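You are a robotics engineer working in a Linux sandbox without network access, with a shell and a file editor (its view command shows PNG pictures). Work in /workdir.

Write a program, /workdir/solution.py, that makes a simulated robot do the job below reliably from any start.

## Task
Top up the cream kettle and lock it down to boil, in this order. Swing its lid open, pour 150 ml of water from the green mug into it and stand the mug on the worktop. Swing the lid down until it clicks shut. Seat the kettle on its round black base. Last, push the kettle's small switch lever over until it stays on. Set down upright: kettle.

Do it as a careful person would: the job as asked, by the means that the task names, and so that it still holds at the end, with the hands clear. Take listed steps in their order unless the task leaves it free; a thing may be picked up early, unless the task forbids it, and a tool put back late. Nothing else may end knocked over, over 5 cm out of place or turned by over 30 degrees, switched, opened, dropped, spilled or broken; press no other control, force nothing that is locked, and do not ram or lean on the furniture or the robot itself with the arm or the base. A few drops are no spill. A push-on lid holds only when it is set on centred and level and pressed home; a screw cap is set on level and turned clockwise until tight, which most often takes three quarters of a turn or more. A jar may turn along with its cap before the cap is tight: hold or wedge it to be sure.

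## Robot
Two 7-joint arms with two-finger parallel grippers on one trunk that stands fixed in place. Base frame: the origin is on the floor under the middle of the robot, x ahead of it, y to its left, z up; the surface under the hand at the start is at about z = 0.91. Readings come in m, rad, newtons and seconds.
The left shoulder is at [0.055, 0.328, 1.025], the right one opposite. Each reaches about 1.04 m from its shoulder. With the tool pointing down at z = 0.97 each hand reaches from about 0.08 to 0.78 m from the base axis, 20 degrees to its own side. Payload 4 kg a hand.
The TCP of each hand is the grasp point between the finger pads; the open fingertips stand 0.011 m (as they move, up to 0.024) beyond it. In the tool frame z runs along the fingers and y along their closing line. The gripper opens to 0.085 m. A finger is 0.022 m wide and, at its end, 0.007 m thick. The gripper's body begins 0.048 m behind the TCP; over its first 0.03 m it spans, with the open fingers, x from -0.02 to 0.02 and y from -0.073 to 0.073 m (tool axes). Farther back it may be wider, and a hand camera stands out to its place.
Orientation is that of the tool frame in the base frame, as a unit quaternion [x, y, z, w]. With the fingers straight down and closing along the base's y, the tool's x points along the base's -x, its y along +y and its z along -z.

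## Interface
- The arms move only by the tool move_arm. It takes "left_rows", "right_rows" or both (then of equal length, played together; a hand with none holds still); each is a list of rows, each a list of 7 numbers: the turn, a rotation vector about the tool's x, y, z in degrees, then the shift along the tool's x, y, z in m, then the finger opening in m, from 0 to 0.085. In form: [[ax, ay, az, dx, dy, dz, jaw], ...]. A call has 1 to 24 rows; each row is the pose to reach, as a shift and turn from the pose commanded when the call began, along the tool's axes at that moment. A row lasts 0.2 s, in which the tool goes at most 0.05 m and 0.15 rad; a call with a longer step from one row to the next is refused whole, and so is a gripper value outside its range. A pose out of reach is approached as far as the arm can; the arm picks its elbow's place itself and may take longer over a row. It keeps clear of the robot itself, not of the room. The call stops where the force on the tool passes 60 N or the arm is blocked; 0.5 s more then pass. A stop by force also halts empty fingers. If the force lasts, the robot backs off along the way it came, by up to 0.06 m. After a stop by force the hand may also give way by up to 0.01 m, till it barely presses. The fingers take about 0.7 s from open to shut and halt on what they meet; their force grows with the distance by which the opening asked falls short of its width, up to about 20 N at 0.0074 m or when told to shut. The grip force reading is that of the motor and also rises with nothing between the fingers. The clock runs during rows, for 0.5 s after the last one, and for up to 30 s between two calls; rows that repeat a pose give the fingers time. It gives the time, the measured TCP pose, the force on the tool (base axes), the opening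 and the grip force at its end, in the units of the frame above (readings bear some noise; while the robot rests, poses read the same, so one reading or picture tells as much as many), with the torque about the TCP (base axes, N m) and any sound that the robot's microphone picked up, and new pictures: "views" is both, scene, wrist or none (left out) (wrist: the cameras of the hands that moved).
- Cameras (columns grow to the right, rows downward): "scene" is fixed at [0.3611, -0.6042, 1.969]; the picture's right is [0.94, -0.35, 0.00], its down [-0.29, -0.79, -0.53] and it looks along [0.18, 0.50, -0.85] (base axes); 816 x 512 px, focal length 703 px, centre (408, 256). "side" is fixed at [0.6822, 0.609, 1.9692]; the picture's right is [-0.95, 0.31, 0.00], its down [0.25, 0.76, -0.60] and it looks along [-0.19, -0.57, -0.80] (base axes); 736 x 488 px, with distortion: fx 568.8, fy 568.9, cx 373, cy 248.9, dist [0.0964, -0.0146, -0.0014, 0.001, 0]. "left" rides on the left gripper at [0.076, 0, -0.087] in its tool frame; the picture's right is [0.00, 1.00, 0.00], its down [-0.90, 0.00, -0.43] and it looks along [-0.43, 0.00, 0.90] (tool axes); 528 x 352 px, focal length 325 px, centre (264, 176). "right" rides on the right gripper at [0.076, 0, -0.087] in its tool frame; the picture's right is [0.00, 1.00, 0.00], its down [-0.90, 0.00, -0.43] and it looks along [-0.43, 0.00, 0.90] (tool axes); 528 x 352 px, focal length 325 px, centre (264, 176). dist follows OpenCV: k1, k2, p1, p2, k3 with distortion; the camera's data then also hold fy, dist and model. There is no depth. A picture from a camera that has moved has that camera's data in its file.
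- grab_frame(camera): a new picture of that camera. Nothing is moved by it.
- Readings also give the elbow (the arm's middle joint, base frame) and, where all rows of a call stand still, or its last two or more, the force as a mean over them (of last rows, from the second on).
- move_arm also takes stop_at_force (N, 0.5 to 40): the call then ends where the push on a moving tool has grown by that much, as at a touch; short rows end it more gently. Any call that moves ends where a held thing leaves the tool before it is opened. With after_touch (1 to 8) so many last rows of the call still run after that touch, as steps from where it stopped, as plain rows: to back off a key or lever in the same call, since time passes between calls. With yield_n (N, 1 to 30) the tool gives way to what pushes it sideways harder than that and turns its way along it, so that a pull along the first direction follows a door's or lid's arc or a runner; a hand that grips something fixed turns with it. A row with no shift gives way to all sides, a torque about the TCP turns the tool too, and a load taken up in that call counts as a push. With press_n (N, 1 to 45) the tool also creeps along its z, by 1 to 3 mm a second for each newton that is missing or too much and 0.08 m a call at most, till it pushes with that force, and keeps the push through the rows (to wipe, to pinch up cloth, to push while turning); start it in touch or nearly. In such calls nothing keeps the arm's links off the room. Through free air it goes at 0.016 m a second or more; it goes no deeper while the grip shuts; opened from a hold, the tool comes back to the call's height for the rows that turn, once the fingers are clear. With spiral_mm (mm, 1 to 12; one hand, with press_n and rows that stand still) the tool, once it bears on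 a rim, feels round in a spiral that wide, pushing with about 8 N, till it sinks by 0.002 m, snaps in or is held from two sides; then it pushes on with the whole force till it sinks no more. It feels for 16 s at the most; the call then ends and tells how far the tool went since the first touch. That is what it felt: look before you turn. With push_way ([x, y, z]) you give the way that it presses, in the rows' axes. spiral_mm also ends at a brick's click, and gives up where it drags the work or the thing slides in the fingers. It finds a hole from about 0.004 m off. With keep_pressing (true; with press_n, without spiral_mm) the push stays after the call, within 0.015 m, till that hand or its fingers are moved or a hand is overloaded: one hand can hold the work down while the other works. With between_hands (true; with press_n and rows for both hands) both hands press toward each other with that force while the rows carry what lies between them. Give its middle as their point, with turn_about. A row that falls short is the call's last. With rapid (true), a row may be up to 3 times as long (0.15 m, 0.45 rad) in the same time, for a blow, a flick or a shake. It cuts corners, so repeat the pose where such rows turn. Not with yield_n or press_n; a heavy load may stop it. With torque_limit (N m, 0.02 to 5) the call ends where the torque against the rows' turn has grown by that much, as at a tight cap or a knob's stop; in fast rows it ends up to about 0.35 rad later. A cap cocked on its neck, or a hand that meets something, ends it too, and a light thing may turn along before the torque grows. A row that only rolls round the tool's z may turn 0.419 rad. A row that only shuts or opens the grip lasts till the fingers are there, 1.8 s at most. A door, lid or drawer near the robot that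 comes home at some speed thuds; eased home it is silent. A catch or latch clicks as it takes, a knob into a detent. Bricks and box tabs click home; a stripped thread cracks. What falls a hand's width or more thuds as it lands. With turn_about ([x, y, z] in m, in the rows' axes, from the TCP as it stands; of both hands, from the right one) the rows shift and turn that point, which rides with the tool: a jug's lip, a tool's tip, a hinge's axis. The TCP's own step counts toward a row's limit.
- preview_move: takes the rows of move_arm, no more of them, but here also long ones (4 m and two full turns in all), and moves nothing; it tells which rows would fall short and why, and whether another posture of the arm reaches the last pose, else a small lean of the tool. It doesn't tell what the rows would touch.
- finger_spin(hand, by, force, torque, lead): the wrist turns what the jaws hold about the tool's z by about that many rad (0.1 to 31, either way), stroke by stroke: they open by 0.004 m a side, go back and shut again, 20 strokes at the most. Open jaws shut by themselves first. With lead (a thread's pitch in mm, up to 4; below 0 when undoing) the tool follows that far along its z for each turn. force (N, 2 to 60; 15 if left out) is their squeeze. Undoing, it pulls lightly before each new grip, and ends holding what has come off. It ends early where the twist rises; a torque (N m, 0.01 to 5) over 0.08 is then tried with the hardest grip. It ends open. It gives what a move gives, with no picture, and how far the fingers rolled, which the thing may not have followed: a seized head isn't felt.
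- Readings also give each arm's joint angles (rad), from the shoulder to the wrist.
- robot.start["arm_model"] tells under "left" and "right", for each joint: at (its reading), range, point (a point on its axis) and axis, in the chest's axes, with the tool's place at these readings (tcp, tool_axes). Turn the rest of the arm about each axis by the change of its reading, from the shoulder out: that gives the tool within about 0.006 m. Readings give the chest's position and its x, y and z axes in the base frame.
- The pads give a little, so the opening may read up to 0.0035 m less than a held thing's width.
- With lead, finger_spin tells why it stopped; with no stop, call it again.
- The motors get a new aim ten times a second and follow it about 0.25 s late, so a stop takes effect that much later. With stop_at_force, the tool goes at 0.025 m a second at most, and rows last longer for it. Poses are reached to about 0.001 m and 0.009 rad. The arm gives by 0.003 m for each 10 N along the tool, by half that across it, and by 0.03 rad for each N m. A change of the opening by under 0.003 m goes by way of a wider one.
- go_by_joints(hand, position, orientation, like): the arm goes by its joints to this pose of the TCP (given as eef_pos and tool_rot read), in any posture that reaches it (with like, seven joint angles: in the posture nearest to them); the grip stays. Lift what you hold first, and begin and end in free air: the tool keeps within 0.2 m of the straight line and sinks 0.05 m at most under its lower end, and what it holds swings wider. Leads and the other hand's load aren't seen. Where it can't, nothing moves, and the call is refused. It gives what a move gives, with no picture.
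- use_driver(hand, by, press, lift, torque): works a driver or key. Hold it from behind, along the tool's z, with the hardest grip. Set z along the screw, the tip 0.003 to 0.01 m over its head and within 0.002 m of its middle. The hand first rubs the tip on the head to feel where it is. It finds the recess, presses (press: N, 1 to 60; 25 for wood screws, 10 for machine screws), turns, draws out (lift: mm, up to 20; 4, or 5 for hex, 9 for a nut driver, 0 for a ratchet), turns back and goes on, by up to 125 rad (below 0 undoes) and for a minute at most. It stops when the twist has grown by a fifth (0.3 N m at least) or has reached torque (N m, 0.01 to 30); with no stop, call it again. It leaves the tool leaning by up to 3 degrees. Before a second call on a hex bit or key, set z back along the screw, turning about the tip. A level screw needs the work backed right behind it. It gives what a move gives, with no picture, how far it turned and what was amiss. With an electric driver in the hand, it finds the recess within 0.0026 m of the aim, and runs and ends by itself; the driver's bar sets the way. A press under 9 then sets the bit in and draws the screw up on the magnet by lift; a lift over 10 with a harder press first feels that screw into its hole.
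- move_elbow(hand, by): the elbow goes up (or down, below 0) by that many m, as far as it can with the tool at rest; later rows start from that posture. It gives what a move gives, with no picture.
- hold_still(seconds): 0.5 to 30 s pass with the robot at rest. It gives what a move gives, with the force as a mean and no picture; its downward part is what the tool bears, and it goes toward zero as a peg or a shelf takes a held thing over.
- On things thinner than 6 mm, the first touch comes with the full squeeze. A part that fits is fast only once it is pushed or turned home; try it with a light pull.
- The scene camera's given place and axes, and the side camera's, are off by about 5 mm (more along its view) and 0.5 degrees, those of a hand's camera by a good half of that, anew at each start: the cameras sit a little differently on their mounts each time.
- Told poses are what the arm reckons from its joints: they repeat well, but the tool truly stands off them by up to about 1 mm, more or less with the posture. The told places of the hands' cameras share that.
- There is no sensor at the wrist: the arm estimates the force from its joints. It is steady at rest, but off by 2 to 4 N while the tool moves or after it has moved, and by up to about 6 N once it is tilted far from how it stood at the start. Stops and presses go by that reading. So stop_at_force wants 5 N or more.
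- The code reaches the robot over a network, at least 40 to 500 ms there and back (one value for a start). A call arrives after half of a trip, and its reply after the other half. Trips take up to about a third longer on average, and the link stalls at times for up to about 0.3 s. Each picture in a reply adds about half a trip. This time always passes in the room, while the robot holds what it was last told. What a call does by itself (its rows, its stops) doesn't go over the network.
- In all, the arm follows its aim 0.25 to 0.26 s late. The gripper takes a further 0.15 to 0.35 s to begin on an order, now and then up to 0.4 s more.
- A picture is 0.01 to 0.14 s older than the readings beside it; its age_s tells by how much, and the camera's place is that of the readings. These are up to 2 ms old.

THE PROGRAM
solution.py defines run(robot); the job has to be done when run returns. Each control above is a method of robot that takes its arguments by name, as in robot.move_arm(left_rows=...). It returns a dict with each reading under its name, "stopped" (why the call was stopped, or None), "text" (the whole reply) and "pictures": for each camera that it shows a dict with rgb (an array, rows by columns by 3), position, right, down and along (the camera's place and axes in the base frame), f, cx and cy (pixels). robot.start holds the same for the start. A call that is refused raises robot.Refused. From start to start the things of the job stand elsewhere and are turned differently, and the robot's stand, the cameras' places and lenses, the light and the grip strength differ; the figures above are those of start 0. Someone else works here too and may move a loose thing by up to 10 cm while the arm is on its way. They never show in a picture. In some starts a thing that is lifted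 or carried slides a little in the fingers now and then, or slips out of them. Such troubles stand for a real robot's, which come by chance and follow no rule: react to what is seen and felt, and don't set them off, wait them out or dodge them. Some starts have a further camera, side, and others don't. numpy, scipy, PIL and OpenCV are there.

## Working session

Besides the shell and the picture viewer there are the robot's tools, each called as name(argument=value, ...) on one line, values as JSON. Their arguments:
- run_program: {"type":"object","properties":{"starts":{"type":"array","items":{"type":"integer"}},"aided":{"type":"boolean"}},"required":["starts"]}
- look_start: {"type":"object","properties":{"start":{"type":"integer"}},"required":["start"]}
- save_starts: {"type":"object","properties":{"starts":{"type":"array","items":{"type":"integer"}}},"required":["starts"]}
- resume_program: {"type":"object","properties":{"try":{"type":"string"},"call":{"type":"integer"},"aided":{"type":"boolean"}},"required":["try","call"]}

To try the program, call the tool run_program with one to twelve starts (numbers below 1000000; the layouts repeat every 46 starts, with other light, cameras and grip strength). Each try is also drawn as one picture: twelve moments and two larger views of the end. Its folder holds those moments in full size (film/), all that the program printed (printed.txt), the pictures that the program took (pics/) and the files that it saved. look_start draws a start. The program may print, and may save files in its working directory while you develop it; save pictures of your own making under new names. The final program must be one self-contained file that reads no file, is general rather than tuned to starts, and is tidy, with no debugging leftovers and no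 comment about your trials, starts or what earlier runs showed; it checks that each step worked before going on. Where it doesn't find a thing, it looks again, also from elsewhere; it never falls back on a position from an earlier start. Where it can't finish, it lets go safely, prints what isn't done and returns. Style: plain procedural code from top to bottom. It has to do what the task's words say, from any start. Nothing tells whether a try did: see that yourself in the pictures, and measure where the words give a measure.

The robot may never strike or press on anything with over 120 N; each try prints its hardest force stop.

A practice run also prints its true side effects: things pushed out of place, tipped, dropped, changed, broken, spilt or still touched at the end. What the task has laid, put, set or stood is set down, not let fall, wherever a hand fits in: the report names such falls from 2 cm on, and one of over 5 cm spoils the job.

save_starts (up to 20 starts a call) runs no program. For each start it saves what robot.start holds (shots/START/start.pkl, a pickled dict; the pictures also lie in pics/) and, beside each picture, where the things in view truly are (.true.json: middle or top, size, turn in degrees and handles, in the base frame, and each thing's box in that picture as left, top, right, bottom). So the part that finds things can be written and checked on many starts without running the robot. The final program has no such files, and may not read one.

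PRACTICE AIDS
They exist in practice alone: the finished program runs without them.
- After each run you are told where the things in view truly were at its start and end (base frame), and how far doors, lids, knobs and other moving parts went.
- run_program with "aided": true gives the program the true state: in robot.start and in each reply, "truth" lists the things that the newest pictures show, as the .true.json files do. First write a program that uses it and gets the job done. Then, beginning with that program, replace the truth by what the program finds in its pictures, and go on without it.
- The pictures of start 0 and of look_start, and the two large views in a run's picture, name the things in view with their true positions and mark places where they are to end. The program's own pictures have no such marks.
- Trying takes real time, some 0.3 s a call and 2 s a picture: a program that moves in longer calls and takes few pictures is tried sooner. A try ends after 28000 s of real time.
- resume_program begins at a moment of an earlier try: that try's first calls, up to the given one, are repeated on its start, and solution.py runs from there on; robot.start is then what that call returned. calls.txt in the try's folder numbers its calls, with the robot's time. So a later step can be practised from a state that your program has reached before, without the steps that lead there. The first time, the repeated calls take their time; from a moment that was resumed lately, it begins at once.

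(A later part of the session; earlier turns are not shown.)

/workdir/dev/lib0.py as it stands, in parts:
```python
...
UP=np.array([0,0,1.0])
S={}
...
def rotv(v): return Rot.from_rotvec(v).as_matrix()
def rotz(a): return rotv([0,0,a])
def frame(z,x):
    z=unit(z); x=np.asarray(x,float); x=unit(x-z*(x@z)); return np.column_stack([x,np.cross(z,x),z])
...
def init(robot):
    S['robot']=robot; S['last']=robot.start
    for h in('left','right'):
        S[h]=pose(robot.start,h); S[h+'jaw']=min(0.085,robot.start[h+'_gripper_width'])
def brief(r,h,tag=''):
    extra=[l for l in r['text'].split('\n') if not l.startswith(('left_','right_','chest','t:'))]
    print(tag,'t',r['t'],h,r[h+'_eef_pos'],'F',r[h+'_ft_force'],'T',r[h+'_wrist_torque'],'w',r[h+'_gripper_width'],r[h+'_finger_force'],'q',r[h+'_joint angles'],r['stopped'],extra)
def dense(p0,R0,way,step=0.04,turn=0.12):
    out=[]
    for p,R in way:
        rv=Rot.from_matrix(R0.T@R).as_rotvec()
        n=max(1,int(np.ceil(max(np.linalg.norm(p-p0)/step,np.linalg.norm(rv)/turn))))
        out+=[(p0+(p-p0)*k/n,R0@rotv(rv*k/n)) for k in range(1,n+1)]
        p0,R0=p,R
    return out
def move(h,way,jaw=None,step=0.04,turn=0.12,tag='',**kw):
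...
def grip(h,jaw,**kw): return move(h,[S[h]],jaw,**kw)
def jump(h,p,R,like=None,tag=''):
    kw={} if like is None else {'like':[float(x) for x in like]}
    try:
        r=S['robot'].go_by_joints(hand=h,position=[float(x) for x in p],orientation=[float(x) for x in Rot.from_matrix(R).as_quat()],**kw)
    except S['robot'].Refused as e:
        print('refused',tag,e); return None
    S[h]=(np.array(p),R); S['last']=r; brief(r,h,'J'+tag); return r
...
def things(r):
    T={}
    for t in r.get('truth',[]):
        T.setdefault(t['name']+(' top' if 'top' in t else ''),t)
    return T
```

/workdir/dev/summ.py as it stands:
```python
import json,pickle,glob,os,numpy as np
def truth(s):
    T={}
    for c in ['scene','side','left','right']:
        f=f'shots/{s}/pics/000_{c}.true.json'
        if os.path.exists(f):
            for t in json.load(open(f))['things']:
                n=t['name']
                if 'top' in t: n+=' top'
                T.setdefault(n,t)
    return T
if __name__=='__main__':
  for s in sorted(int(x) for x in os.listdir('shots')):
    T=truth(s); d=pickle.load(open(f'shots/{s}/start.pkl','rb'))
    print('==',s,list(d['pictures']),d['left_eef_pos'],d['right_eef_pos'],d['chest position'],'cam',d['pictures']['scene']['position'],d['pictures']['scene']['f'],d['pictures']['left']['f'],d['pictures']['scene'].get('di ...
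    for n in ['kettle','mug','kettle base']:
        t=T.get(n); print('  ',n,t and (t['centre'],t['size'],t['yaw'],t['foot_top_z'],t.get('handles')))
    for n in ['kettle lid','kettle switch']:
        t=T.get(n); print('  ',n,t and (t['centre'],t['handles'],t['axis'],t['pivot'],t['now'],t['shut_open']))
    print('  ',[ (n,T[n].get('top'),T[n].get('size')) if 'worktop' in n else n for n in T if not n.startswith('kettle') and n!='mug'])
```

```bash
cd /workdir/runs/003_start0; ls . pics film; cut -c1-420 printed.txt | head -60; cat calls.txt | cut -c1-200 | head; cat pics/*003*.json | cut -c1-500
```

```text
.:
calls.txt
film
film.png
pics
printed.txt
solution.py

film:
00_0s.png
01_7s.png
02_7s.png
03_13s.png
04_18s.png
05_18s.png
06_37s.png
07_37s.png
08_43s.png
09_49s.png
10_49s.png
11_51s.png

pics:
000_left.json
000_left.png
000_right.json
000_right.png
000_scene.json
000_scene.png
000_side.json
000_side.png
008_right.json
008_right.png
010_right.json
010_right.png
013_right.json
013_right.png
015_right.json
015_right.png
020_left.json
020_left.png
022_left.json
022_left.png
025_left.json
025_left.png
028_left.json
028_left.png
031_left.json
031_left.png
<class 'list'> ['Refused', 'start']
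 t 4.5 left [0.3737, 0.3355, 1.2792] F [-0.2, -1.0, -0.7] T [0.05, -0.12, -0.05] w 0.0852 0.1 q [-2.71, -0.106, -2.505, 1.0, -0.072, 2.051, -2.971] None ["left joints allow a turn about the tool's z of: [5.934, 0.0]"]
 t 6.9 right [0.3733, -0.335, 1.2793] F [0.5, -0.4, -0.8] T [0.12, 0.01, -0.1] w 0.0852 0.0 q [2.086, -0.133, 1.93, 1.04, 0.14, 2.051, 3.054] None ["right joints allow a turn about the tool's z of: [6.109, 0.0]"]
refused 180 90 it found no way there; nothing moved
refused 180 60 it found no way there; nothing moved
J-82 45 t 12.8 right [0.5945, -0.3438, 1.1661] F [-0.9, -3.5, 0.3] T [0.26, -0.25, -0.33] w 0.0852 0.1 q [2.318, -1.171, 1.703, 0.709, -0.07, 1.868, 1.445] None ['the right forearm leant on something, up to 4 N']
dict_keys(['stopped', 'text', 'taken', 'truth', 'pictures']) taken
J-82 25 t 15.5 right [0.5975, -0.3645, 1.0829] F [0.2, -2.5, 1.8] T [-0.07, -0.25, -0.36] w 0.0852 0.2 q [2.299, -1.274, 2.227, 0.846, -0.6, 1.887, 1.827] None []
dict_keys(['stopped', 'text', 'taken', 'truth', 'pictures']) taken
J-82 10 t 18.4 right [0.5893, -0.3558, 1.1057] F [-0.2, -1.9, 4.7] T [-0.26, -0.39, -0.52] w 0.0852 0.1 q [2.257, -1.218, 2.121, 0.911, -0.511, 1.813, 1.623] stopped (right hand): the arm was blocked (forearm on something outside); the commanded pose is now the measured one ['the right forearm leant on something, up to 67 N', 'hardest press of base, trunk or arm so far: 65 N', 'stops so far: 1', 'stopped (right hand)
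dict_keys(['stopped', 'text', 'taken', 'truth', 'pictures']) taken
J-130 45 t 20.2 right [0.5876, -0.3398, 1.109] F [1.2, -3.5, 2.7] T [-0.1, -0.36, -0.18] w 0.0852 0.0 q [2.241, -1.218, 2.066, 0.974, -0.489, 1.751, 1.587] stopped (right hand): the arm was blocked (forearm on something outside); the commanded pose is now the measured one ['the right forearm leant on something, up to 59 N', 'hardest press of base, trunk or arm so far: 65 N', 'stops so far: 2', 'stopped (right hand): 
dict_keys(['stopped', 'text', 'taken', 'truth', 'pictures']) taken
refused -172 35 it found no way there; nothing moved
refused  it found no way there; nothing moved
J180 90 t 37.4 left [0.3914, 0.125, 1.0759] F [-0.4, -1.5, 0.6] T [0.13, -0.06, -0.41] w 0.0852 0.1 q [0.045, 0.574, -0.684, 1.201, 0.066, 1.831, 2.436] None ['the right forearm leant on something, up to 13 N', 'hardest press of base, trunk or arm so far: 65 N', 'stops so far: 2']
dict_keys(['stopped', 'text', 'taken', 'truth', 'pictures']) taken
J180 70 t 39.5 left [0.3593, 0.1246, 1.0805] F [-0.4, -1.5, 0.9] T [0.2, -0.15, -0.11] w 0.0852 0.0 q [-0.002, 0.258, -0.728, 1.522, 0.108, 1.503, 2.414] None ['the right forearm leant on something, up to 13 N', 'hardest press of base, trunk or arm so far: 65 N', 'stops so far: 2']
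dict_keys(['stopped', 'text', 'taken', 'truth', 'pictures']) taken
J40 50 t 42.6 left [0.4226, 0.1773, 1.0347] F [0.7, -3.1, 0.4] T [0.06, 0.13, -0.77] w 0.0852 0.1 q [-0.497, 1.04, -1.021, 1.251, -0.182, 1.775, 1.979] None ['the right forearm leant on something, up to 12 N', 'hardest press of base, trunk or arm so far: 65 N', 'stops so far: 2']
dict_keys(['stopped', 'text', 'taken', 'truth', 'pictures']) taken
refused 180 80 it found no way there; nothing moved
J98 50 t 46.2 left [0.544, 0.0201, 1.1815] F [1.8, -1.1, 2.0] T [0.12, 0.27, -0.42] w 0.0852 0.2 q [-0.457, 0.483, -0.803, 1.541, -0.899, 0.969, 1.655] None ['the right forearm leant on something, up to 12 N', 'hardest press of base, trunk or arm so far: 65 N', 'stops so far: 2']
dict_keys(['stopped', 'text', 'taken', 'truth', 'pictures']) taken
J98 30 t 48.9 left [0.54, 0.0482, 1.1015] F [3.2, -1.5, 2.7] T [0.2, 0.15, -0.65] w 0.0852 0.0 q [-0.744, 1.014, -1.216, 1.833, -1.0, 0.642, 2.22] None ['the right forearm leant on something, up to 12 N', 'hardest press of base, trunk or arm so far: 65 N', 'stops so far: 2']
dict_keys(['stopped', 'text', 'taken', 'truth', 'pictures']) taken
{'stopped': None, 'text': 'left hand would fall short: row 1, 2 (row 1: joint 4 at its end (1 is at the shoulder); short by 0.346 m and 0.0 rad; another posture of the arm reaches the last pose)', 'left hand would fall short': 'row 1, 2 (row 1: joint 4 at its end (1 is at the shoulder); short by 0.346 m and 0.0 rad; another posture of the arm reaches the last pose)', 'truth': [{'name': 'kettle lid', 'centre': [0.598,
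{'stopped': None, 'text': 't: 51.0\nleft_eef_pos: [0.5402, 0.0481, 1.1014]\nleft_tool_rot: [0.553, -0.482, 0.513, 0.445]\nleft_ft_force: [2.2, -2.8, 2.5]\nleft_mean force: [2.07, -2.74, 2.85]\nleft_wrist_torque: [0.16, 0.14, -0.47]\nleft_gripper_width: 0.0852\nleft_finger_force: 0.1\nleft_joint angles: [-0.742, 1.014, -1.216, 1.831, -1.0, 0.642, 2.218]\nleft_elbow: [0.3142, 0.5759, 1.252]\nright_eef_pos: [0.5881, -0.
1 4.5 s move_arm
2 6.9 s move_arm
3 12.8 s go_by_joints
4 12.9 s grab_frame
5 15.5 s go_by_joints
6 15.7 s grab_frame
7 18.4 s go_by_joints
8 18.6 s grab_frame
9 20.2 s go_by_joints
10 20.4 s grab_framecat: 'pics/*003*.json': No such file or directory
```

```bash
cd /workdir; cat > dev/mont.py <<'E'
import sys
from PIL import Image, ImageDraw
def mont(files,out,cols=3,scale=1.0):
    ims=[Image.open(f).convert('RGB') if isinstance(f,str) else Image.fromarray(f) for f in files]
    ims=[i.resize((int(i.width*scale),int(i.height*scale)),Image.LANCZOS) for i in ims]
    w=max(i.width for i in ims);h=max(i.height for i in ims)
    M=Image.new('RGB',(w*cols,h*((len(ims)+cols-1)//cols)))
    for k,i in enumerate(ims):
        if isinstance(files[k],str): ImageDraw.Draw(i).text((3,3),files[k].split('/')[-1],fill=(255,255,0))
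        M.paste(i,(w*(k%cols),h*(k//cols)))
    M.save(out)
if __name__=='__main__':
    mont(sys.argv[4:],sys.argv[1],int(sys.argv[2]),float(sys.argv[3]))
E
python3 dev/mont.py view/a.png 3 1 runs/003_start0/pics/0[0-9][1-9]_*.png runs/003_start0/pics/0[1-9]0_*.png
```

```text
(no output)
```

View /workdir/view/a.png

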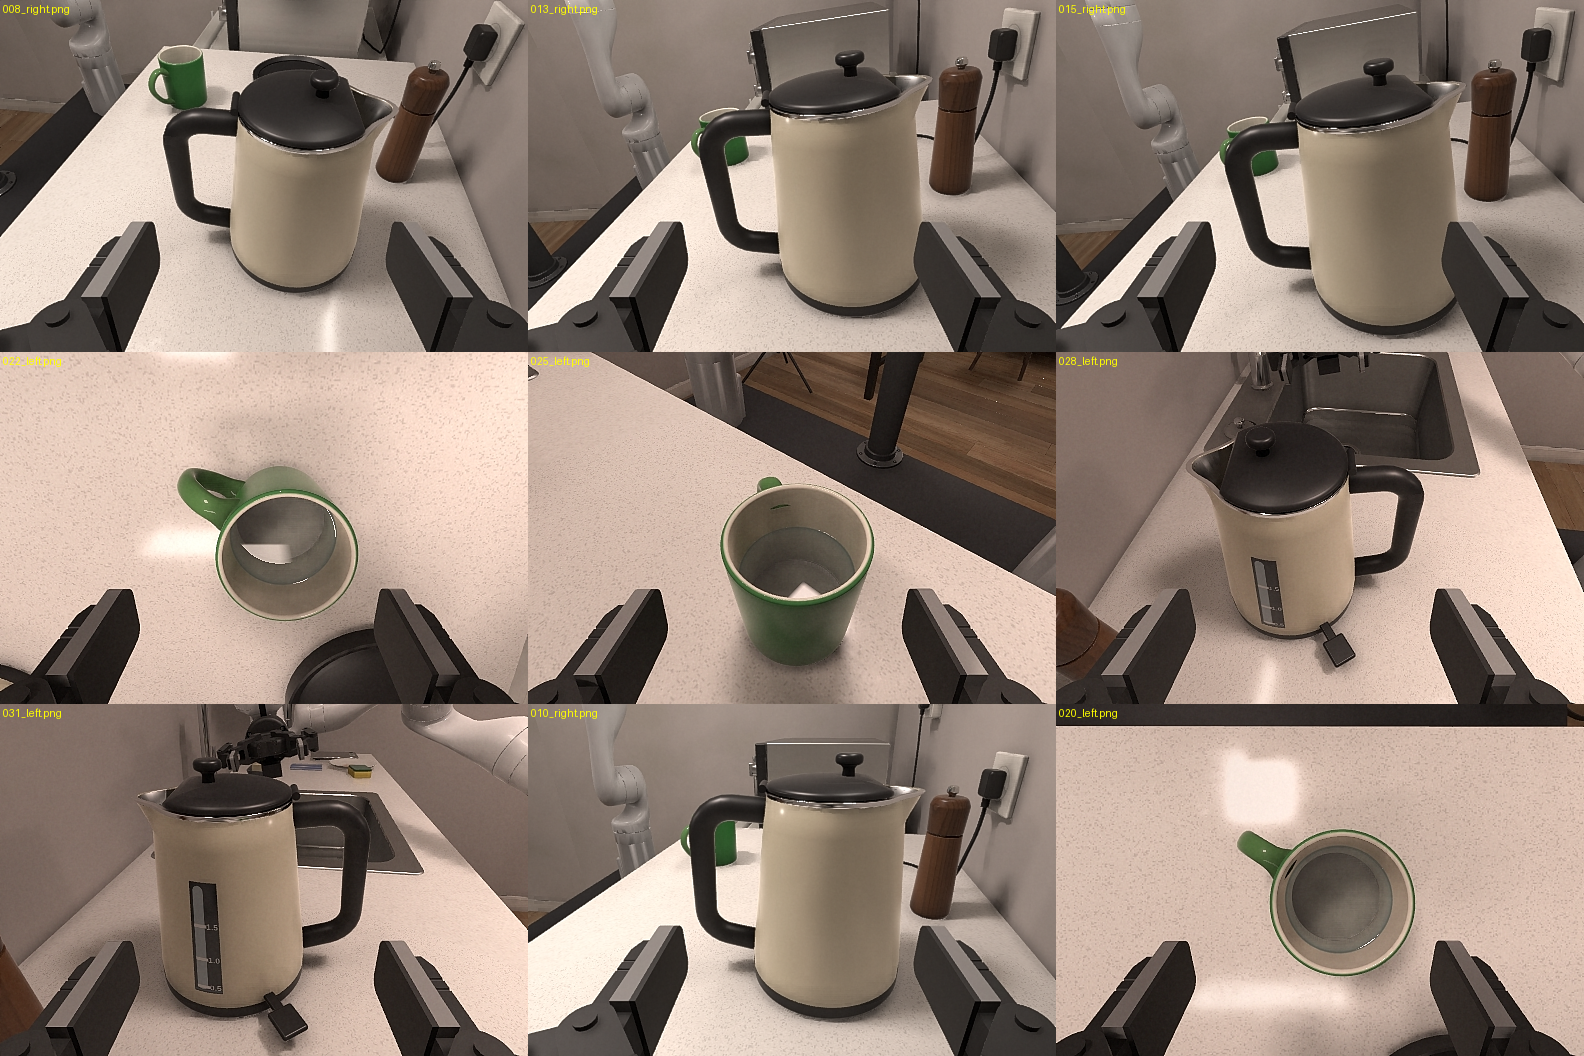

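```bash
cd /workdir; cat > dev/cam.py <<'E'
import numpy as np, json, cv2
from PIL import Image
def load(f):
    c=json.load(open(f.replace('.png','.json')))
    for k in('position','right','down','along'): c[k]=np.array(c[k])
    c['rgb']=np.array(Image.open(f).convert('RGB')); return c
def project(c,P):
    d=np.asarray(P,float)-c['position']; z=d@c['along']; x=d@c['right']/z; y=d@c['down']/z
    if c.get('dist') is not None:
        k1,k2,p1,p2,k3=c['dist']; r=x*x+y*y; s=1+k1*r+k2*r*r+k3*r**3
        x,y=x*s+2*p1*x*y+p2*(r+2*x*x),y*s+p1*(r+2*y*y)+2*p2*x*y
    return np.stack([c['cx']+c['f']*x,c['cy']+c.get('fy',c['f'])*y],-1)
def ray(c,u,v):
    x,y=(u-c['cx'])/c['f'],(v-c['cy'])/c.get('fy',c['f'])
    if c.get('dist') is not None:
        x,y=cv2.undistortPoints(np.array([[[x,y]]],float),np.eye(3),np.array(c['dist'],float)).ravel()
    return c['along']+x*c['right']+y*c['down']
def onplane(c,u,v,p0,n):
    d=ray(c,u,v); n=np.array(n,float); return c['position']+d*((np.array(p0)-c['position'])@n)/(d@n)
E
python3 - <<'E'
import sys; sys.path.insert(0,'dev')
from summ import *; from cam import *; from mont import mont
ims=[]
for s in range(36):
    T=truth(s); d=pickle.load(open(f'shots/{s}/start.pkl','rb'))
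    m=T['mug']; y=np.radians(m['yaw']); c=np.array(m['centre'])-0.019*np.array([np.cos(y),np.sin(y),0]); c[2]=0.97
    best=max(['scene','side'],key=lambda n:d['pictures'][n]['f']/np.linalg.norm(d['pictures'][n]['position']-c))
    p=d['pictures'][best]; u,v=project(p,c); k=p['f']/np.linalg.norm(p['position']-c)*0.13/170
    ims.append(cv2.warpAffine(p['rgb'],np.array([[k,0,u-85*k],[0,k,v-85*k]]),(170,170),flags=cv2.INTER_CUBIC|cv2.WARP_INVERSE_MAP))
    print(s,[(n,q['rgb'].shape[:2],q.get('model')) for n,q in d['pictures'].items() if n in('scene','side')],d['left_joint angles'],d['right_joint angles']) if s%4==0 else 0
mont(ims,'view/a.png',9)
E
```

```text
0 [('scene', (512, 816), None), ('side', (488, 736), 'radial')] [-1.892, -0.344, -1.367, 1.567, -0.337, 1.641, -2.627] [1.408, -0.129, 1.295, 1.621, 0.124, 1.555, 3.023]
4 [('scene', (512, 816), None), ('side', (488, 736), 'radial')] [-1.904, -0.363, -1.351, 1.567, -0.356, 1.651, -2.602] [-1.906, -0.368, -1.346, 1.569, -0.36, 1.653, -2.597]
8 [('scene', (512, 816), None), ('side', (488, 736), 'radial')] [1.887, -0.559, 1.175, 1.621, 0.517, 1.733, 2.461] [-1.89, -0.33, -1.384, 1.569, -0.325, 1.635, -2.649]
12 [('scene', (512, 816), None), ('side', (488, 736), 'radial')] [1.883, -0.559, 1.176, 1.62, 0.518, 1.731, 2.463] [-1.89, -0.328, -1.384, 1.569, -0.323, 1.634, -2.648]
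16 [('scene', (512, 816), None), ('side', (488, 736), 'radial')] [-1.892, -0.339, -1.374, 1.567, -0.33, 1.639, -2.637] [-1.881, -0.312, -1.395, 1.571, -0.311, 1.625, -2.67]
20 [('scene', (512, 816), None), ('side', (488, 736), 'radial')] [-1.857, -0.253, -1.456, 1.567, -0.253, 1.6, -2.744] [-1.89, -0.328, -1.384, 1.567, -0.325, 1.634, -2.648]
24 [('scene', (512, 816), None), ('side', (488, 736), 'radial')] [-1.904, -0.365, -1.349, 1.567, -0.356, 1.651, -2.602] [-1.906, -0.368, -1.346, 1.569, -0.36, 1.653, -2.597]
28 [('scene', (512, 816), None), ('side', (488, 736), 'radial')] [1.916, -0.597, 1.148, 1.62, 0.55, 1.761, 2.412] [1.41, -0.129, 1.293, 1.621, 0.127, 1.553, 3.026]
32 [('scene', (512, 816), None), ('side', (488, 736), 'radial')] [-1.88, -0.312, -1.398, 1.567, -0.307, 1.625, -2.669] [-1.883, -0.318, -1.395, 1.567, -0.314, 1.628, -2.662]
```

View /workdir/view/a.png

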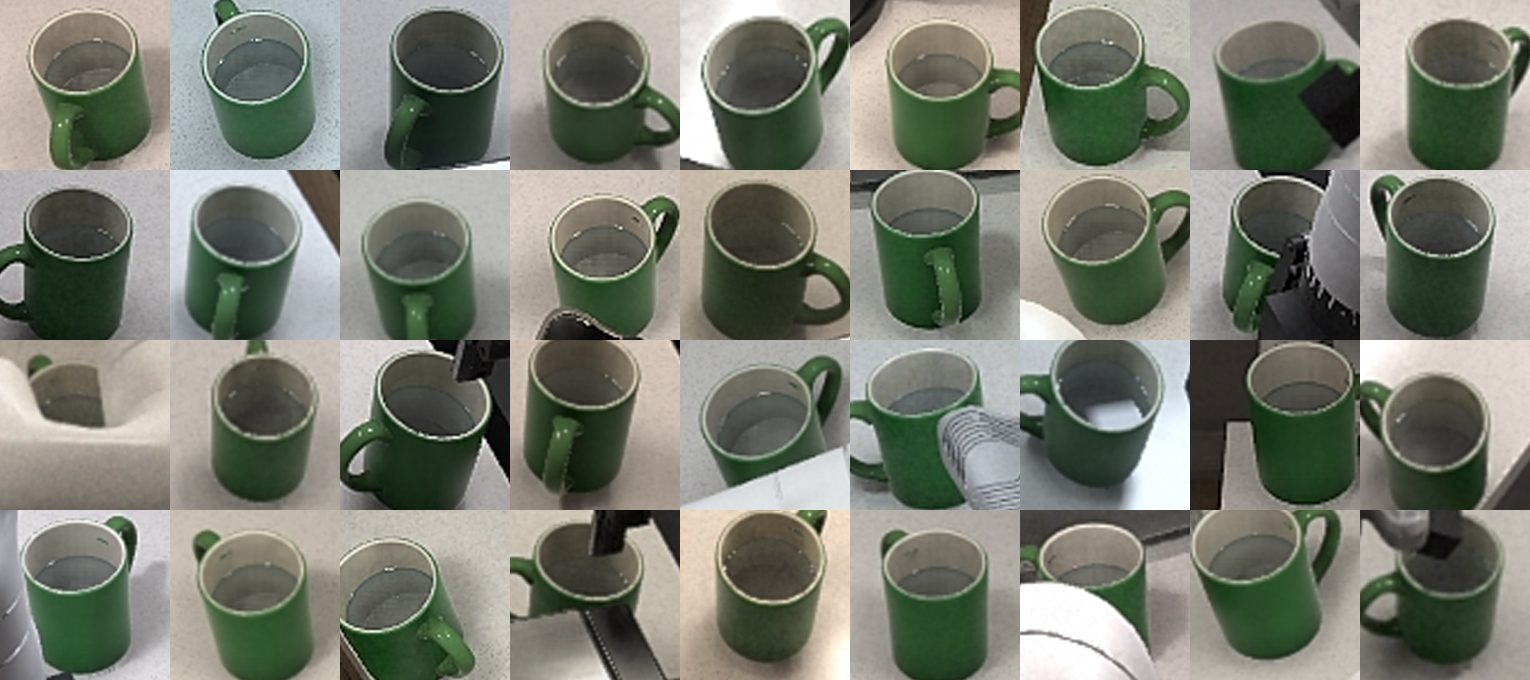

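```bash
cd /workdir; cat >> dev/cam.py <<'E'
def rectify(c,o,ex,ey,xr,yr,res=3000,grid=0.01):
    xs=np.arange(xr[0],xr[1],1/res); ys=np.arange(yr[1],yr[0],-1/res)
    P=np.array(o)+xs[None,:,None]*np.array(ex)+ys[:,None,None]*np.array(ey)
    uv=project(c,P).astype(np.float32)-0.5
    im=cv2.remap(c['rgb'],uv[...,0],uv[...,1],cv2.INTER_CUBIC)
    im=(255*(im/255.)**0.7).astype(np.uint8)
    ov=im.copy()
    for g in np.arange(np.ceil(xr[0]/grid),xr[1]/grid):
        u=int(round((g*grid-xr[0])*res)); cv2.line(ov,(u,0),(u,len(ys)),(0,255,255) if g%5 else (255,0,0),1)
    for g in np.arange(np.ceil(yr[0]/grid),yr[1]/grid):
        v=int(round((yr[1]-g*grid)*res)); cv2.line(ov,(0,v),(len(xs),v),(0,255,255) if g%5 else (255,0,0),1)
    im=cv2.addWeighted(im,0.72,ov,0.28,0)
    for g in np.arange(np.ceil(xr[0]/grid),xr[1]/grid):
        if g%5==0: cv2.putText(im,f'{g*grid*1000:.0f}',(int((g*grid-xr[0])*res)+2,12),0,0.4,(255,255,0))
    for g in np.arange(np.ceil(yr[0]/grid),yr[1]/grid):
        if g%5==0: cv2.putText(im,f'{g*grid*1000:.0f}',(0,int((yr[1]-g*grid)*res)-2),0,0.4,(255,255,0))
    return im
E
python3 - <<'E'
import sys; sys.path.insert(0,'dev')
from summ import *; from cam import *; from mont import mont
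rows=[]
for s in range(36):
    T=truth(s); k=T['kettle']; 
    d=np.array(k['handles'][0])-T['kettle lid']['handles'][0]; y=np.radians(k['yaw'])
    R=np.array([[np.cos(y),np.sin(y),0],[-np.sin(y),np.cos(y),0],[0,0,1]]); c=np.array(k['centre']); c[2]=0.91
    rows.append([R@(np.array(p)-c)+[0.0315,0,0] for p in [k['handles'][0],T['kettle lid']['centre'],T['kettle lid']['handles'][0],T['kettle lid']['pivot'],T['kettle switch']['pivot'],T['kettle switch']['centre'],T['kettle switch']['handles'][0]]])
print(np.mean(rows,0).round(4)); print(np.std(rows,0).round(4))
y=np.radians(-172.4); ex=np.array([np.cos(y),np.sin(y),0]); o=np.array([0.57,-0.158,0.91])-0.0315*ex
ims=[rectify(load(f'runs/003_start0/pics/{n}.png'),o,ex,[0,0,1],(-0.1,0.16),(-0.02,0.25)) for n in['010_right','031_left']]
mont(ims,'view/a.png',2)
E
```

```text
[[ 1.251e-01  0.000e+00  1.130e-01]
 [ 3.300e-03  6.000e-04  1.990e-01]
 [-1.280e-02  1.000e-04  2.220e-01]
 [ 6.160e-02  0.000e+00  1.990e-01]
 [ 3.590e-02 -6.250e-02  2.200e-02]
 [ 5.550e-02 -9.650e-02  2.200e-02]
 [ 5.800e-02 -1.008e-01  2.600e-02]]
[[0.0004 0.0006 0.    ]
 [0.0004 0.0004 0.    ]
 [0.0003 0.0004 0.    ]
 [0.0004 0.0004 0.    ]
 [0.0005 0.0003 0.    ]
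 [0.0006 0.0003 0.    ]
 [0.0006 0.0003 0.    ]]
```

View /workdir/view/a.png

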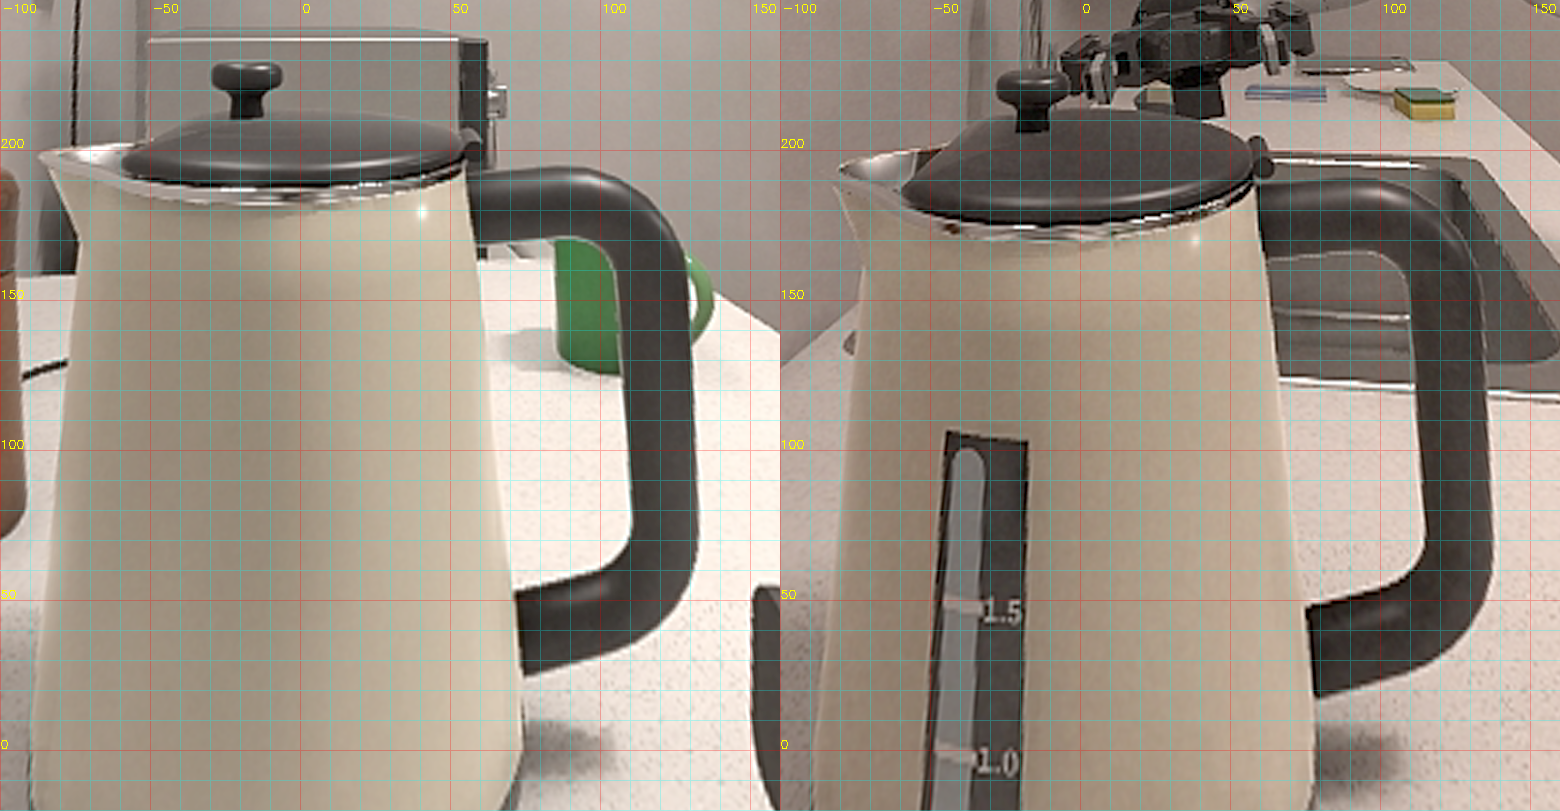

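```bash
cd /workdir; cat > dev/kin0.py <<'E'
def arm_init(start):
    for h in('left','right'):
        m=start['arm_model'][h]; c=np.array(start['chest position'])
        ax=np.array(m['axis']); ax/=np.linalg.norm(ax,axis=1)[:,None]
        K=np.array([np.cross(np.eye(3),a) for a in ax])
        S[h+'arm']=dict(at=np.array(m['at']),lo=np.array(m['range'])[:,0],hi=np.array(m['range'])[:,1],point=np.array(m['point'])+c,axis=ax,K=K,K2=K@K,tcp=np.array(m['tcp'])+c,R=Rot.from_matrix(np.array(m['tool_axes']).T).as_matrix())
def fk(h,q):
    a=S[h+'arm']; d=np.atleast_2d(q)-a['at']; n=len(d)
    R=np.broadcast_to(np.eye(3),(n,3,3)); P=np.empty((n,7,3)); A=np.empty((n,7,3)); p=np.broadcast_to(a['point'][0],(n,3))
    ends=np.vstack([a['point'][1:],a['tcp']])-a['point']
    for i in range(7):
        P[:,i]=p; A[:,i]=R@a['axis'][i]
        R=R@(np.eye(3)+np.sin(d[:,i,None,None])*a['K'][i]+(1-np.cos(d[:,i,None,None]))*a['K2'][i])
        p=p+R@ends[i]
    return p,R@a['R'],P,A
def ik(h,q,p,R,iters=40,margin=0.03):
    a=S[h+'arm']; q=np.array(np.atleast_2d(q),float)
    for it in range(iters+1):
        p0,R0,P,A=fk(h,q)
        e=np.concatenate([p-p0,0.3*Rot.from_matrix(R@R0.transpose(0,2,1)).as_rotvec()],1)
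        if it==iters: break
        Jt=np.concatenate([np.cross(A,p0[:,None]-P),0.3*A],2)
        dq=(Jt@np.linalg.solve(Jt.transpose(0,2,1)@Jt+4e-4*np.eye(6),e[...,None]))[...,0]
        dq*=np.minimum(1,0.5/np.abs(dq).max(1,keepdims=True).clip(1e-9))
        q=np.clip(q+dq,a['lo']+margin,a['hi']-margin)
    return q,np.linalg.norm(e,axis=1)
def best_posture(h,poses):
    a=S[h+'arm']; rng=np.random.default_rng(0)
    q,e=ik(h,rng.uniform(a['lo'],a['hi'],(300,7)),*poses[0]); q0=q
    cost=np.zeros(len(q)); worst=e
    for p,R in dense(*poses[0],poses):
        q,e=ik(h,q,p,R,4); worst=np.maximum(worst,e)
        m=np.minimum(q-a['lo'],a['hi']-q)
        cost=np.maximum(cost,np.exp(-m/0.3).sum(1)+4*(1.45-fk(h,q)[2][:,3,2]))
    cost+=0.05*np.abs(q0-S['last'][h+'_joint angles']).sum(1)
    i=np.argmin(cost+1000*np.maximum(worst-0.001,0)); print('posture',q0[i].round(2),q[i].round(2),worst[i].round(4),cost[i].round(2)); return q0[i]
def travel(h,p,R,then=()):
    q=best_posture(h,[(p,R),*then]); r=jump(h,p,R,q)
    return r
def tool(az,pitch,flip=False):
    """tool heading az, pitched down by pitch (deg); camera on top unless flipped"""
    az,pitch=np.radians(az),np.radians(pitch); d=np.array([np.cos(az),np.sin(az),0])
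    return frame(d*np.cos(pitch)-UP*np.sin(pitch),(d*np.sin(pitch)+UP*np.cos(pitch))*(-1 if flip else 1))
def kettle_truth(r):
    T=things(r); k=T['kettle']; d=np.array(k['handles'][0])-k['centre']; y=np.radians(k['yaw']); R=rotz(y)
    o=np.array(k['centre'])-0.0315*R[:,0]; o[2]=k['foot_top_z'][0]; return o,R,k['yaw']
def tell(tag,cam='scene'):
    r=S['robot'].grab_frame(camera=cam); T=things(r)
    print('   TRUTH',tag,[(n,{k:v for k,v in T[n].items() if k not in('name','box','size','moves','axis','shut_open','pivot')}) for n in('kettle','mug') if n in T],[(n,T[n]['now']) for n in('kettle lid','kettle switch') if n in T]); return r
def about(p,R,c,rv):
    Q=rotv(rv); return c+Q@(p-c),Q@R
E
cat > dev/e2.py <<'E'
def run(robot):
    init(robot); arm_init(robot.start)
    o,K,yaw=kettle_truth(robot.start)
    h='right'
    R=tool(yaw+180,90)
    g=o+K@[-0.0128,0,0.235]
    piv=o+K@[0.0616,0,0.199]; ax=K[:,1]
    knob=o+K@[-0.0128,0,0.222]
    def lid(a):
        c=about(knob,R,piv,ax*np.radians(a))[0]; Ra=rotv(ax*np.radians(a*0.6))@R
        return c-Ra[:,2]*0.013,Ra
    travel(h,g+[0,0,0.05],R,[lid(a) for a in range(0,83,10)])
    robot.grab_frame(camera=h)
    move(h,[(g,R)],0.045,tag='down',views='wrist')
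    grip(h,0.0,tag='grip',views='wrist'); tell('gripped','side')
    for a in (3,6,10,20,35):
        move(h,[lid(a)],tag=f'lid{a}',step=0.01); print(things(S['last'])['kettle lid']['now'])
    tell('35','side')
    grip(h,0.045,tag='open'); robot.hold_still(seconds=2); tell('let go at 35','side')
    grip(h,0.0,tag='grip')
    for a in (50,65,75,80):
        move(h,[lid(a)],tag=f'lid{a}',step=0.01); print(things(S['last'])['kettle lid']['now'])
    tell('80','side')
    grip(h,0.045,tag='open',views='wrist'); robot.hold_still(seconds=2); tell('let go at 80','side')
    p,Ra=S[h]; move(h,[(p-Ra[:,2]*0.05,Ra)])
    tell('away','side')
E
cat dev/lib0.py dev/kin0.py dev/e2.py > solution.py
```

```text
(no output)
```

run_program(starts=[0], aided=true)

```text
start 0: the program ran to its end; ended at 32 s after 26 calls; force stops 0; side effects: none; picture: runs/004_start0/film.png
truly, at the start (base frame, m): kettle lid middle [0.598, -0.155, 1.109], turned to -0.0 degrees (shut 0.0, open 82.0); mug middle [0.36, 0.125, 0.957], turned -122.0 degrees; kettle middle [0.57, -0.158, 1.008], turned -172.0 degrees; left kitchen unit worktop top [0.538, 0.003, 0.91], turned -90.0 degrees; kettle base top [0.575, 0.239, 0.927], turned 69.0 degrees; kettle switch middle [0.533, -0.066, 0.932], turned to -0.0 degrees (shut 0.0, open 14.0); microwave power dial middle [0.36, 0.527, 1.044], turned to 180.0 degrees (shut 0.0, open 180.0); microwave timer dial middle [0.36, 0.527, 0.947], turned to 0.0 degrees (shut 0.0, open 300.0); kettle base middle [0.575, 0.239, 0.921], turned -111.0 degrees; microwave door middle [0.388, 0.756, 0.991], turned to 0.0 degrees (shut 0.0, open 100.0)
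truly, at the end (base frame, m): kettle lid middle [0.598, -0.155, 1.109], turned to -0.0 degrees (shut 0.0, open 82.0); mug middle [0.36, 0.125, 0.957], turned -122.0 degrees; kettle middle [0.57, -0.158, 1.008], turned -172.0 degrees; left kitchen unit worktop top [0.538, 0.003, 0.91], turned -90.0 degrees; kettle base top [0.575, 0.239, 0.927], turned 69.0 degrees; kettle switch middle [0.533, -0.066, 0.932], turned to 0.0 degrees (shut 0.0, open 14.0); microwave power dial middle [0.36, 0.527, 1.044], turned to 180.0 degrees (shut 0.0, open 180.0); microwave timer dial middle [0.36, 0.527, 0.947], turned to 0.0 degrees (shut 0.0, open 300.0); kettle base middle [0.575, 0.239, 0.921], turned -111.0 degrees; pepper mill middle [0.748, -0.01, 1.0], turned 90.0 degrees; microwave door middle [0.388, 0.756, 0.991], turned to 0.0 degrees (shut 0.0, open 100.0)
truly, parts that move: kettle lid turns from 0 (shut) to 82 (open) degrees: -0 at the start, -0 to 34.4 on the way, -0 at the end; kettle switch turns from 0 (shut) to 14 (open) degrees: -0 at the start, -0 to -0 on the way, 0 at the end; microwave power dial turns from 0 (shut) to 180 (open) degrees: 180 at the start, 180 to 180 on the way, 180 at the end; microwave timer dial turns from 0 (shut) to 300 (open) degrees: 0 at the start, 0 to 0 on the way, 0 at the end; microwave door turns from 0 (shut) to 100 (open) degrees: 0 at the start, 0 to 0 on the way, 0 at the end
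[0.953, 0.405, 1.007, 1.127, -0.377, 1.408, 0.082] None ["right joints allow a turn about the tool's z of: [3.491, -3.142]"]
lid50 t 22.2 right [0.5629, -0.1585, 1.1917] F [-1.1, -1.2, 1.9] T [0.28, 0.04, 0.07] w 0.0 14.7 q [1.236, 0.236, 1.112, 1.37, -0.202, 1.143, -0.014] None ["right joints allow a turn about the tool's z of: [3.665, -3.142]"]
-0.0
lid65 t 23.6 right [0.5431, -0.1615, 1.1969] F [-0.8, -3.7, 0.7] T [0.51, 0.06, 0.23] w 0.0 15.2 q [1.581, -0.009, 1.145, 1.599, 0.241, 0.902, -0.377] None ["right joints allow a turn about the tool's z of: [2.618, -4.189]"]
-0.0
lid75 t 24.7 right [0.5279, -0.1635, 1.196] F [-0.1, -3.0, 0.8] T [0.38, 0.13, 0.22] w 0.0 14.9 q [1.564, -0.157, 0.923, 1.751, 0.614, 0.834, -0.724] None ["right joints allow a turn about the tool's z of: [2.443, -4.189]"]
-0.0
lid80 t 25.5 right [0.5206, -0.1645, 1.1955] F [-0.4, -4.4, -0.1] T [0.6, -0.02, 0.32] w 0.0 15.6 q [1.513, -0.195, 0.819, 1.822, 0.745, 0.805, -0.859] None ["right joints allow a turn about the tool's z of: [2.269, -4.363]"]
-0.0
   TRUTH 80 [('kettle', {'centre': [0.57, -0.158, 1.008], 'yaw': -172.0, 'tilt': 0, 'foot_top_z': [0.91, 1.106], 'handles': [[0.477, -0.171, 1.023]]}), ('mug', {'centre': [0.36, 0.125, 0.957], 'yaw': -122.0, 'tilt': 0, 'foot_top_z': [0.91, 1.005], 'handles': [[0.332, 0.079, 0.965]]})] [('kettle lid', -0.0), ('kettle switch', 0.0)]
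open t 27.3 right [0.5208, -0.1645, 1.1952] F [-0.7, -4.3, 0.5] T [0.51, 0.02, 0.35] w 0.0448 0.0 q [1.513, -0.194, 0.82, 1.822, 0.744, 0.805, -0.855] None ["right joints allow a turn about the tool's z of: [2.269, -4.363]"]
   TRUTH let go at 80 [('kettle', {'centre': [0.57, -0.158, 1.008], 'yaw': -172.0, 'tilt': 0, 'foot_top_z': [0.91, 1.106], 'handles': [[0.477, -0.171, 1.023]]}), ('mug', {'centre': [0.36, 0.125, 0.957], 'yaw': -122.0, 'tilt': 0, 'foot_top_z': [0.91, 1.005], 'handles': [[0.332, 0.079, 0.965]]})] [('kettle lid', -0.0), ('kettle switch', 0.0)]
 t 31.4 right [0.4843, -0.1705, 1.2283] F [-1.7, -3.3, 1.3] T [0.3, 0.0, 0.25] w 0.0448 0.1 q [1.482, -0.284, 0.639, 1.785, 0.792, 0.991, -0.904] None ["right joints allow a turn about the tool's z of: [2.269, -4.363]"]
   TRUTH away [('kettle', {'centre': [0.57, -0.158, 1.008], 'yaw': -172.0, 'tilt': 0, 'foot_top_z': [0.91, 1.106], 'handles': [[0.477, -0.171, 1.023]]}), ('mug', {'centre': [0.36, 0.125, 0.957], 'yaw': -122.0, 'tilt': 0, 'foot_top_z': [0.91, 1.005], 'handles': [[0.332, 0.079, 0.965]]})] [('kettle lid', -0.0), ('kettle switch', 0.0)]
```

```bash
cd /workdir; sed -e 's/"right joints allow[^"]*"//' -e "s/\[('kettle', .*\] \[('kettle lid'/[('lid'/" runs/004_start0/printed.txt | cut -c1-260 | head -20; ls runs/004_start0/pics | grep png | tr '\n' ' '; python3 dev/mont.py view/a.png 3 1 runs/004_start0/pics/0*_right.png
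```

```text
posture [-2.86 -0.9   2.85  0.06  0.29  2.01 -0.12] [-3.02  0.12  2.88  1.81  0.26  0.64 -0.4 ] 0.0818 4.08
refused  it found no way there; nothing moved
down t 5.9 right [0.5956, -0.1655, 1.1428] F [0.9, 0.2, 0.2] T [0.01, 0.03, 0.04] w 0.0452 0.0 q [0.606, 0.784, 1.187, 0.597, -0.813, 2.03, 0.387] None []
down t 7.2 right [0.614, -0.1523, 1.1441] F [-0.5, 2.3, -0.8] T [-0.23, -0.14, -0.01] w 0.0452 0.1 q [0.466, 0.808, 0.845, 0.382, -0.656, 2.054, -0.009] None []
grip t 8.8 right [0.6139, -0.1518, 1.1454] F [1.8, 0.8, -0.3] T [-0.18, 0.15, 0.02] w 0.0236 19.8 q [0.468, 0.806, 0.846, 0.384, -0.658, 2.053, -0.007] None []
   TRUTH gripped [('lid', -0.0), ('kettle switch', 0.0)]
lid3 t 10.0 right [0.6124, -0.152, 1.148] F [0.9, 0.4, -3.8] T [0.02, -0.12, 0.01] w 0.0236 20.1 q [0.518, 0.763, 0.867, 0.487, -0.623, 1.983, 0.028] None []
2.1
lid6 t 11.1 right [0.6106, -0.1522, 1.1521] F [-1.7, 1.5, -2.9] T [-0.21, -0.28, -0.04] w 0.0236 19.3 q [0.555, 0.73, 0.881, 0.555, -0.6, 1.934, 0.047] None []
5.3
lid10 t 11.9 right [0.6074, -0.1525, 1.1576] F [-0.1, 2.1, -0.3] T [-0.12, 0.01, -0.02] w 0.0236 19.8 q [0.609, 0.681, 0.901, 0.653, -0.567, 1.857, 0.07] None []
9.8
lid20 t 13.1 right [0.5991, -0.1537, 1.1685] F [0.1, 0.3, 0.5] T [0.05, -0.12, -0.04] w 0.0236 19.5 q [0.74, 0.569, 0.942, 0.859, -0.494, 1.677, 0.098] None []
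19.4
lid35 t 14.4 right [0.5833, -0.1559, 1.1825] F [2.5, -1.4, -0.3] T [0.45, 0.23, 0.05] w 0.0236 20.2 q [0.955, 0.405, 1.007, 1.129, -0.375, 1.407, 0.082] None []
34.4
   TRUTH 35 [('lid', 34.4), ('kettle switch', 0.0)]
open t 16.0 right [0.5834, -0.1559, 1.1825] F [1.2, -1.4, 0.2] T [0.36, 0.16, -0.02] w 0.0448 0.1 q [0.953, 0.405, 1.007, 1.127, -0.377, 1.408, 0.082] None [, 'heard: click']
   TRUTH let go at 35 [('lid', -0.0), ('kettle switch', 0.0)]
grip t 20.9 right [0.5833, -0.1559, 1.1825] F [2.1, -0.4, 0.8] T [0.18, 0.36, -0.03] w 0.0 15.3 q [0.953, 0.405, 1.007, 1.127, -0.377, 1.408, 0.082] None []
000_left.png 000_right.png 000_scene.png 000_side.png 002_right.png 005_right.png 006_right.png 007_side.png 014_side.png 018_side.png 025_side.png 026_right.png 029_side.png 031_side.png 
```

View /workdir/view/a.png

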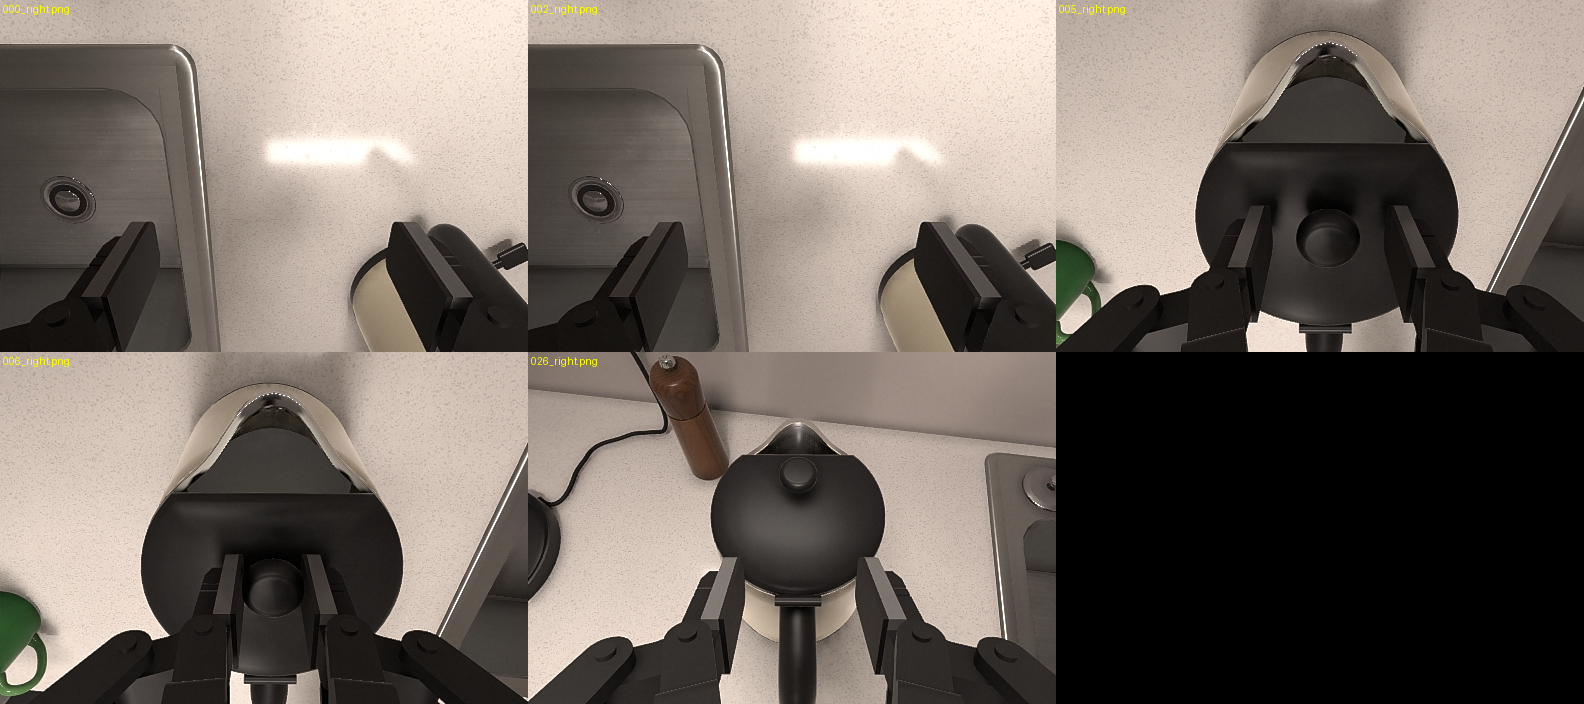

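```bash
cd /workdir; cat > dev/quiet.py <<'E'
import builtins as _b
_log=open('log.txt','w')
def print(*a,**k): _b.print(*a,file=_log,flush=True)
E
sed -i "s/if not l.startswith(('left_','right_','chest','t:'))/if not l.startswith(('left_','right_','chest','t:','left joints','right joints','stopped'))/" dev/lib0.py
cat > dev/e2.py <<'E'
def run(robot):
    init(robot); arm_init(robot.start)
    o,K,yaw=kettle_truth(robot.start)
    h='right'
    R=tool(yaw+180,65)
    piv=o+K@[0.0616,0,0.199]; ax=K[:,1]
    knob=o+K@[-0.0128,0,0.223]
    def lid(a):
        c=about(knob,R,piv,ax*np.radians(a))[0]; Ra=rotv(ax*np.radians(a*0.45))@R
        return c-Ra[:,2]*0.015,Ra
    travel(h,lid(0)[0]-R[:,2]*0.05,R,[lid(a) for a in range(0,83,10)])
    move(h,[lid(0)],0.045,tag='down')
    grip(h,0.0,tag='grip')
    move(h,[lid(a) for a in range(0,81,4)],tag='lid'); print(things(S['last'])['kettle lid']['now'])
    for a in (80,84,76,72,68,64,60,55,50,45):
        move(h,[lid(a)],tag=f'lid{a}',step=0.01); print(things(S['last'])['kettle lid']['now'])
        grip(h,0.045,tag='open'); r=robot.hold_still(seconds=2); n=things(r)['kettle lid']['now']; print('stays',n)
        if a==84: tell('open','side')
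        if n<20: break
        grip(h,0.0,tag='grip')
    p,Ra=S[h]; move(h,[(p-Ra[:,2]*0.05,Ra)])
    for pitch,loc in[(10,[0.117,0,0.12]),(45,[0.108,0,0.160]),(80,[0.092,0,0.175])]:
        o,K,yaw=kettle_truth(S['last'])
        R=tool(yaw+180,pitch); g=o+K@loc
        travel(h,g-R[:,2]*0.06,R,[(g,R),(g+[0,0,0.06],R)])
        move(h,[(g,R)],0.05,tag='in'); print(robot.hold_still(seconds=1)[h+'_mean force'])
        grip(h,0,tag='grip'); tell('grip','side')
        for dz in(0.01,0.03,0.06):
            move(h,[(g+[0,0,dz],R)],tag='lift',step=0.005); tell('lift','side')
        print(robot.hold_still(seconds=3)[h+'_mean force']); tell('wait','side')
        move(h,[(g,R)],tag='lower',step=0.005)
        grip(h,0.05); move(h,[(g-R[:,2]*0.06,R)]); tell('away','side')
E
cat dev/quiet.py dev/lib0.py dev/kin0.py dev/e2.py > solution.py
```

```text
(no output)
```

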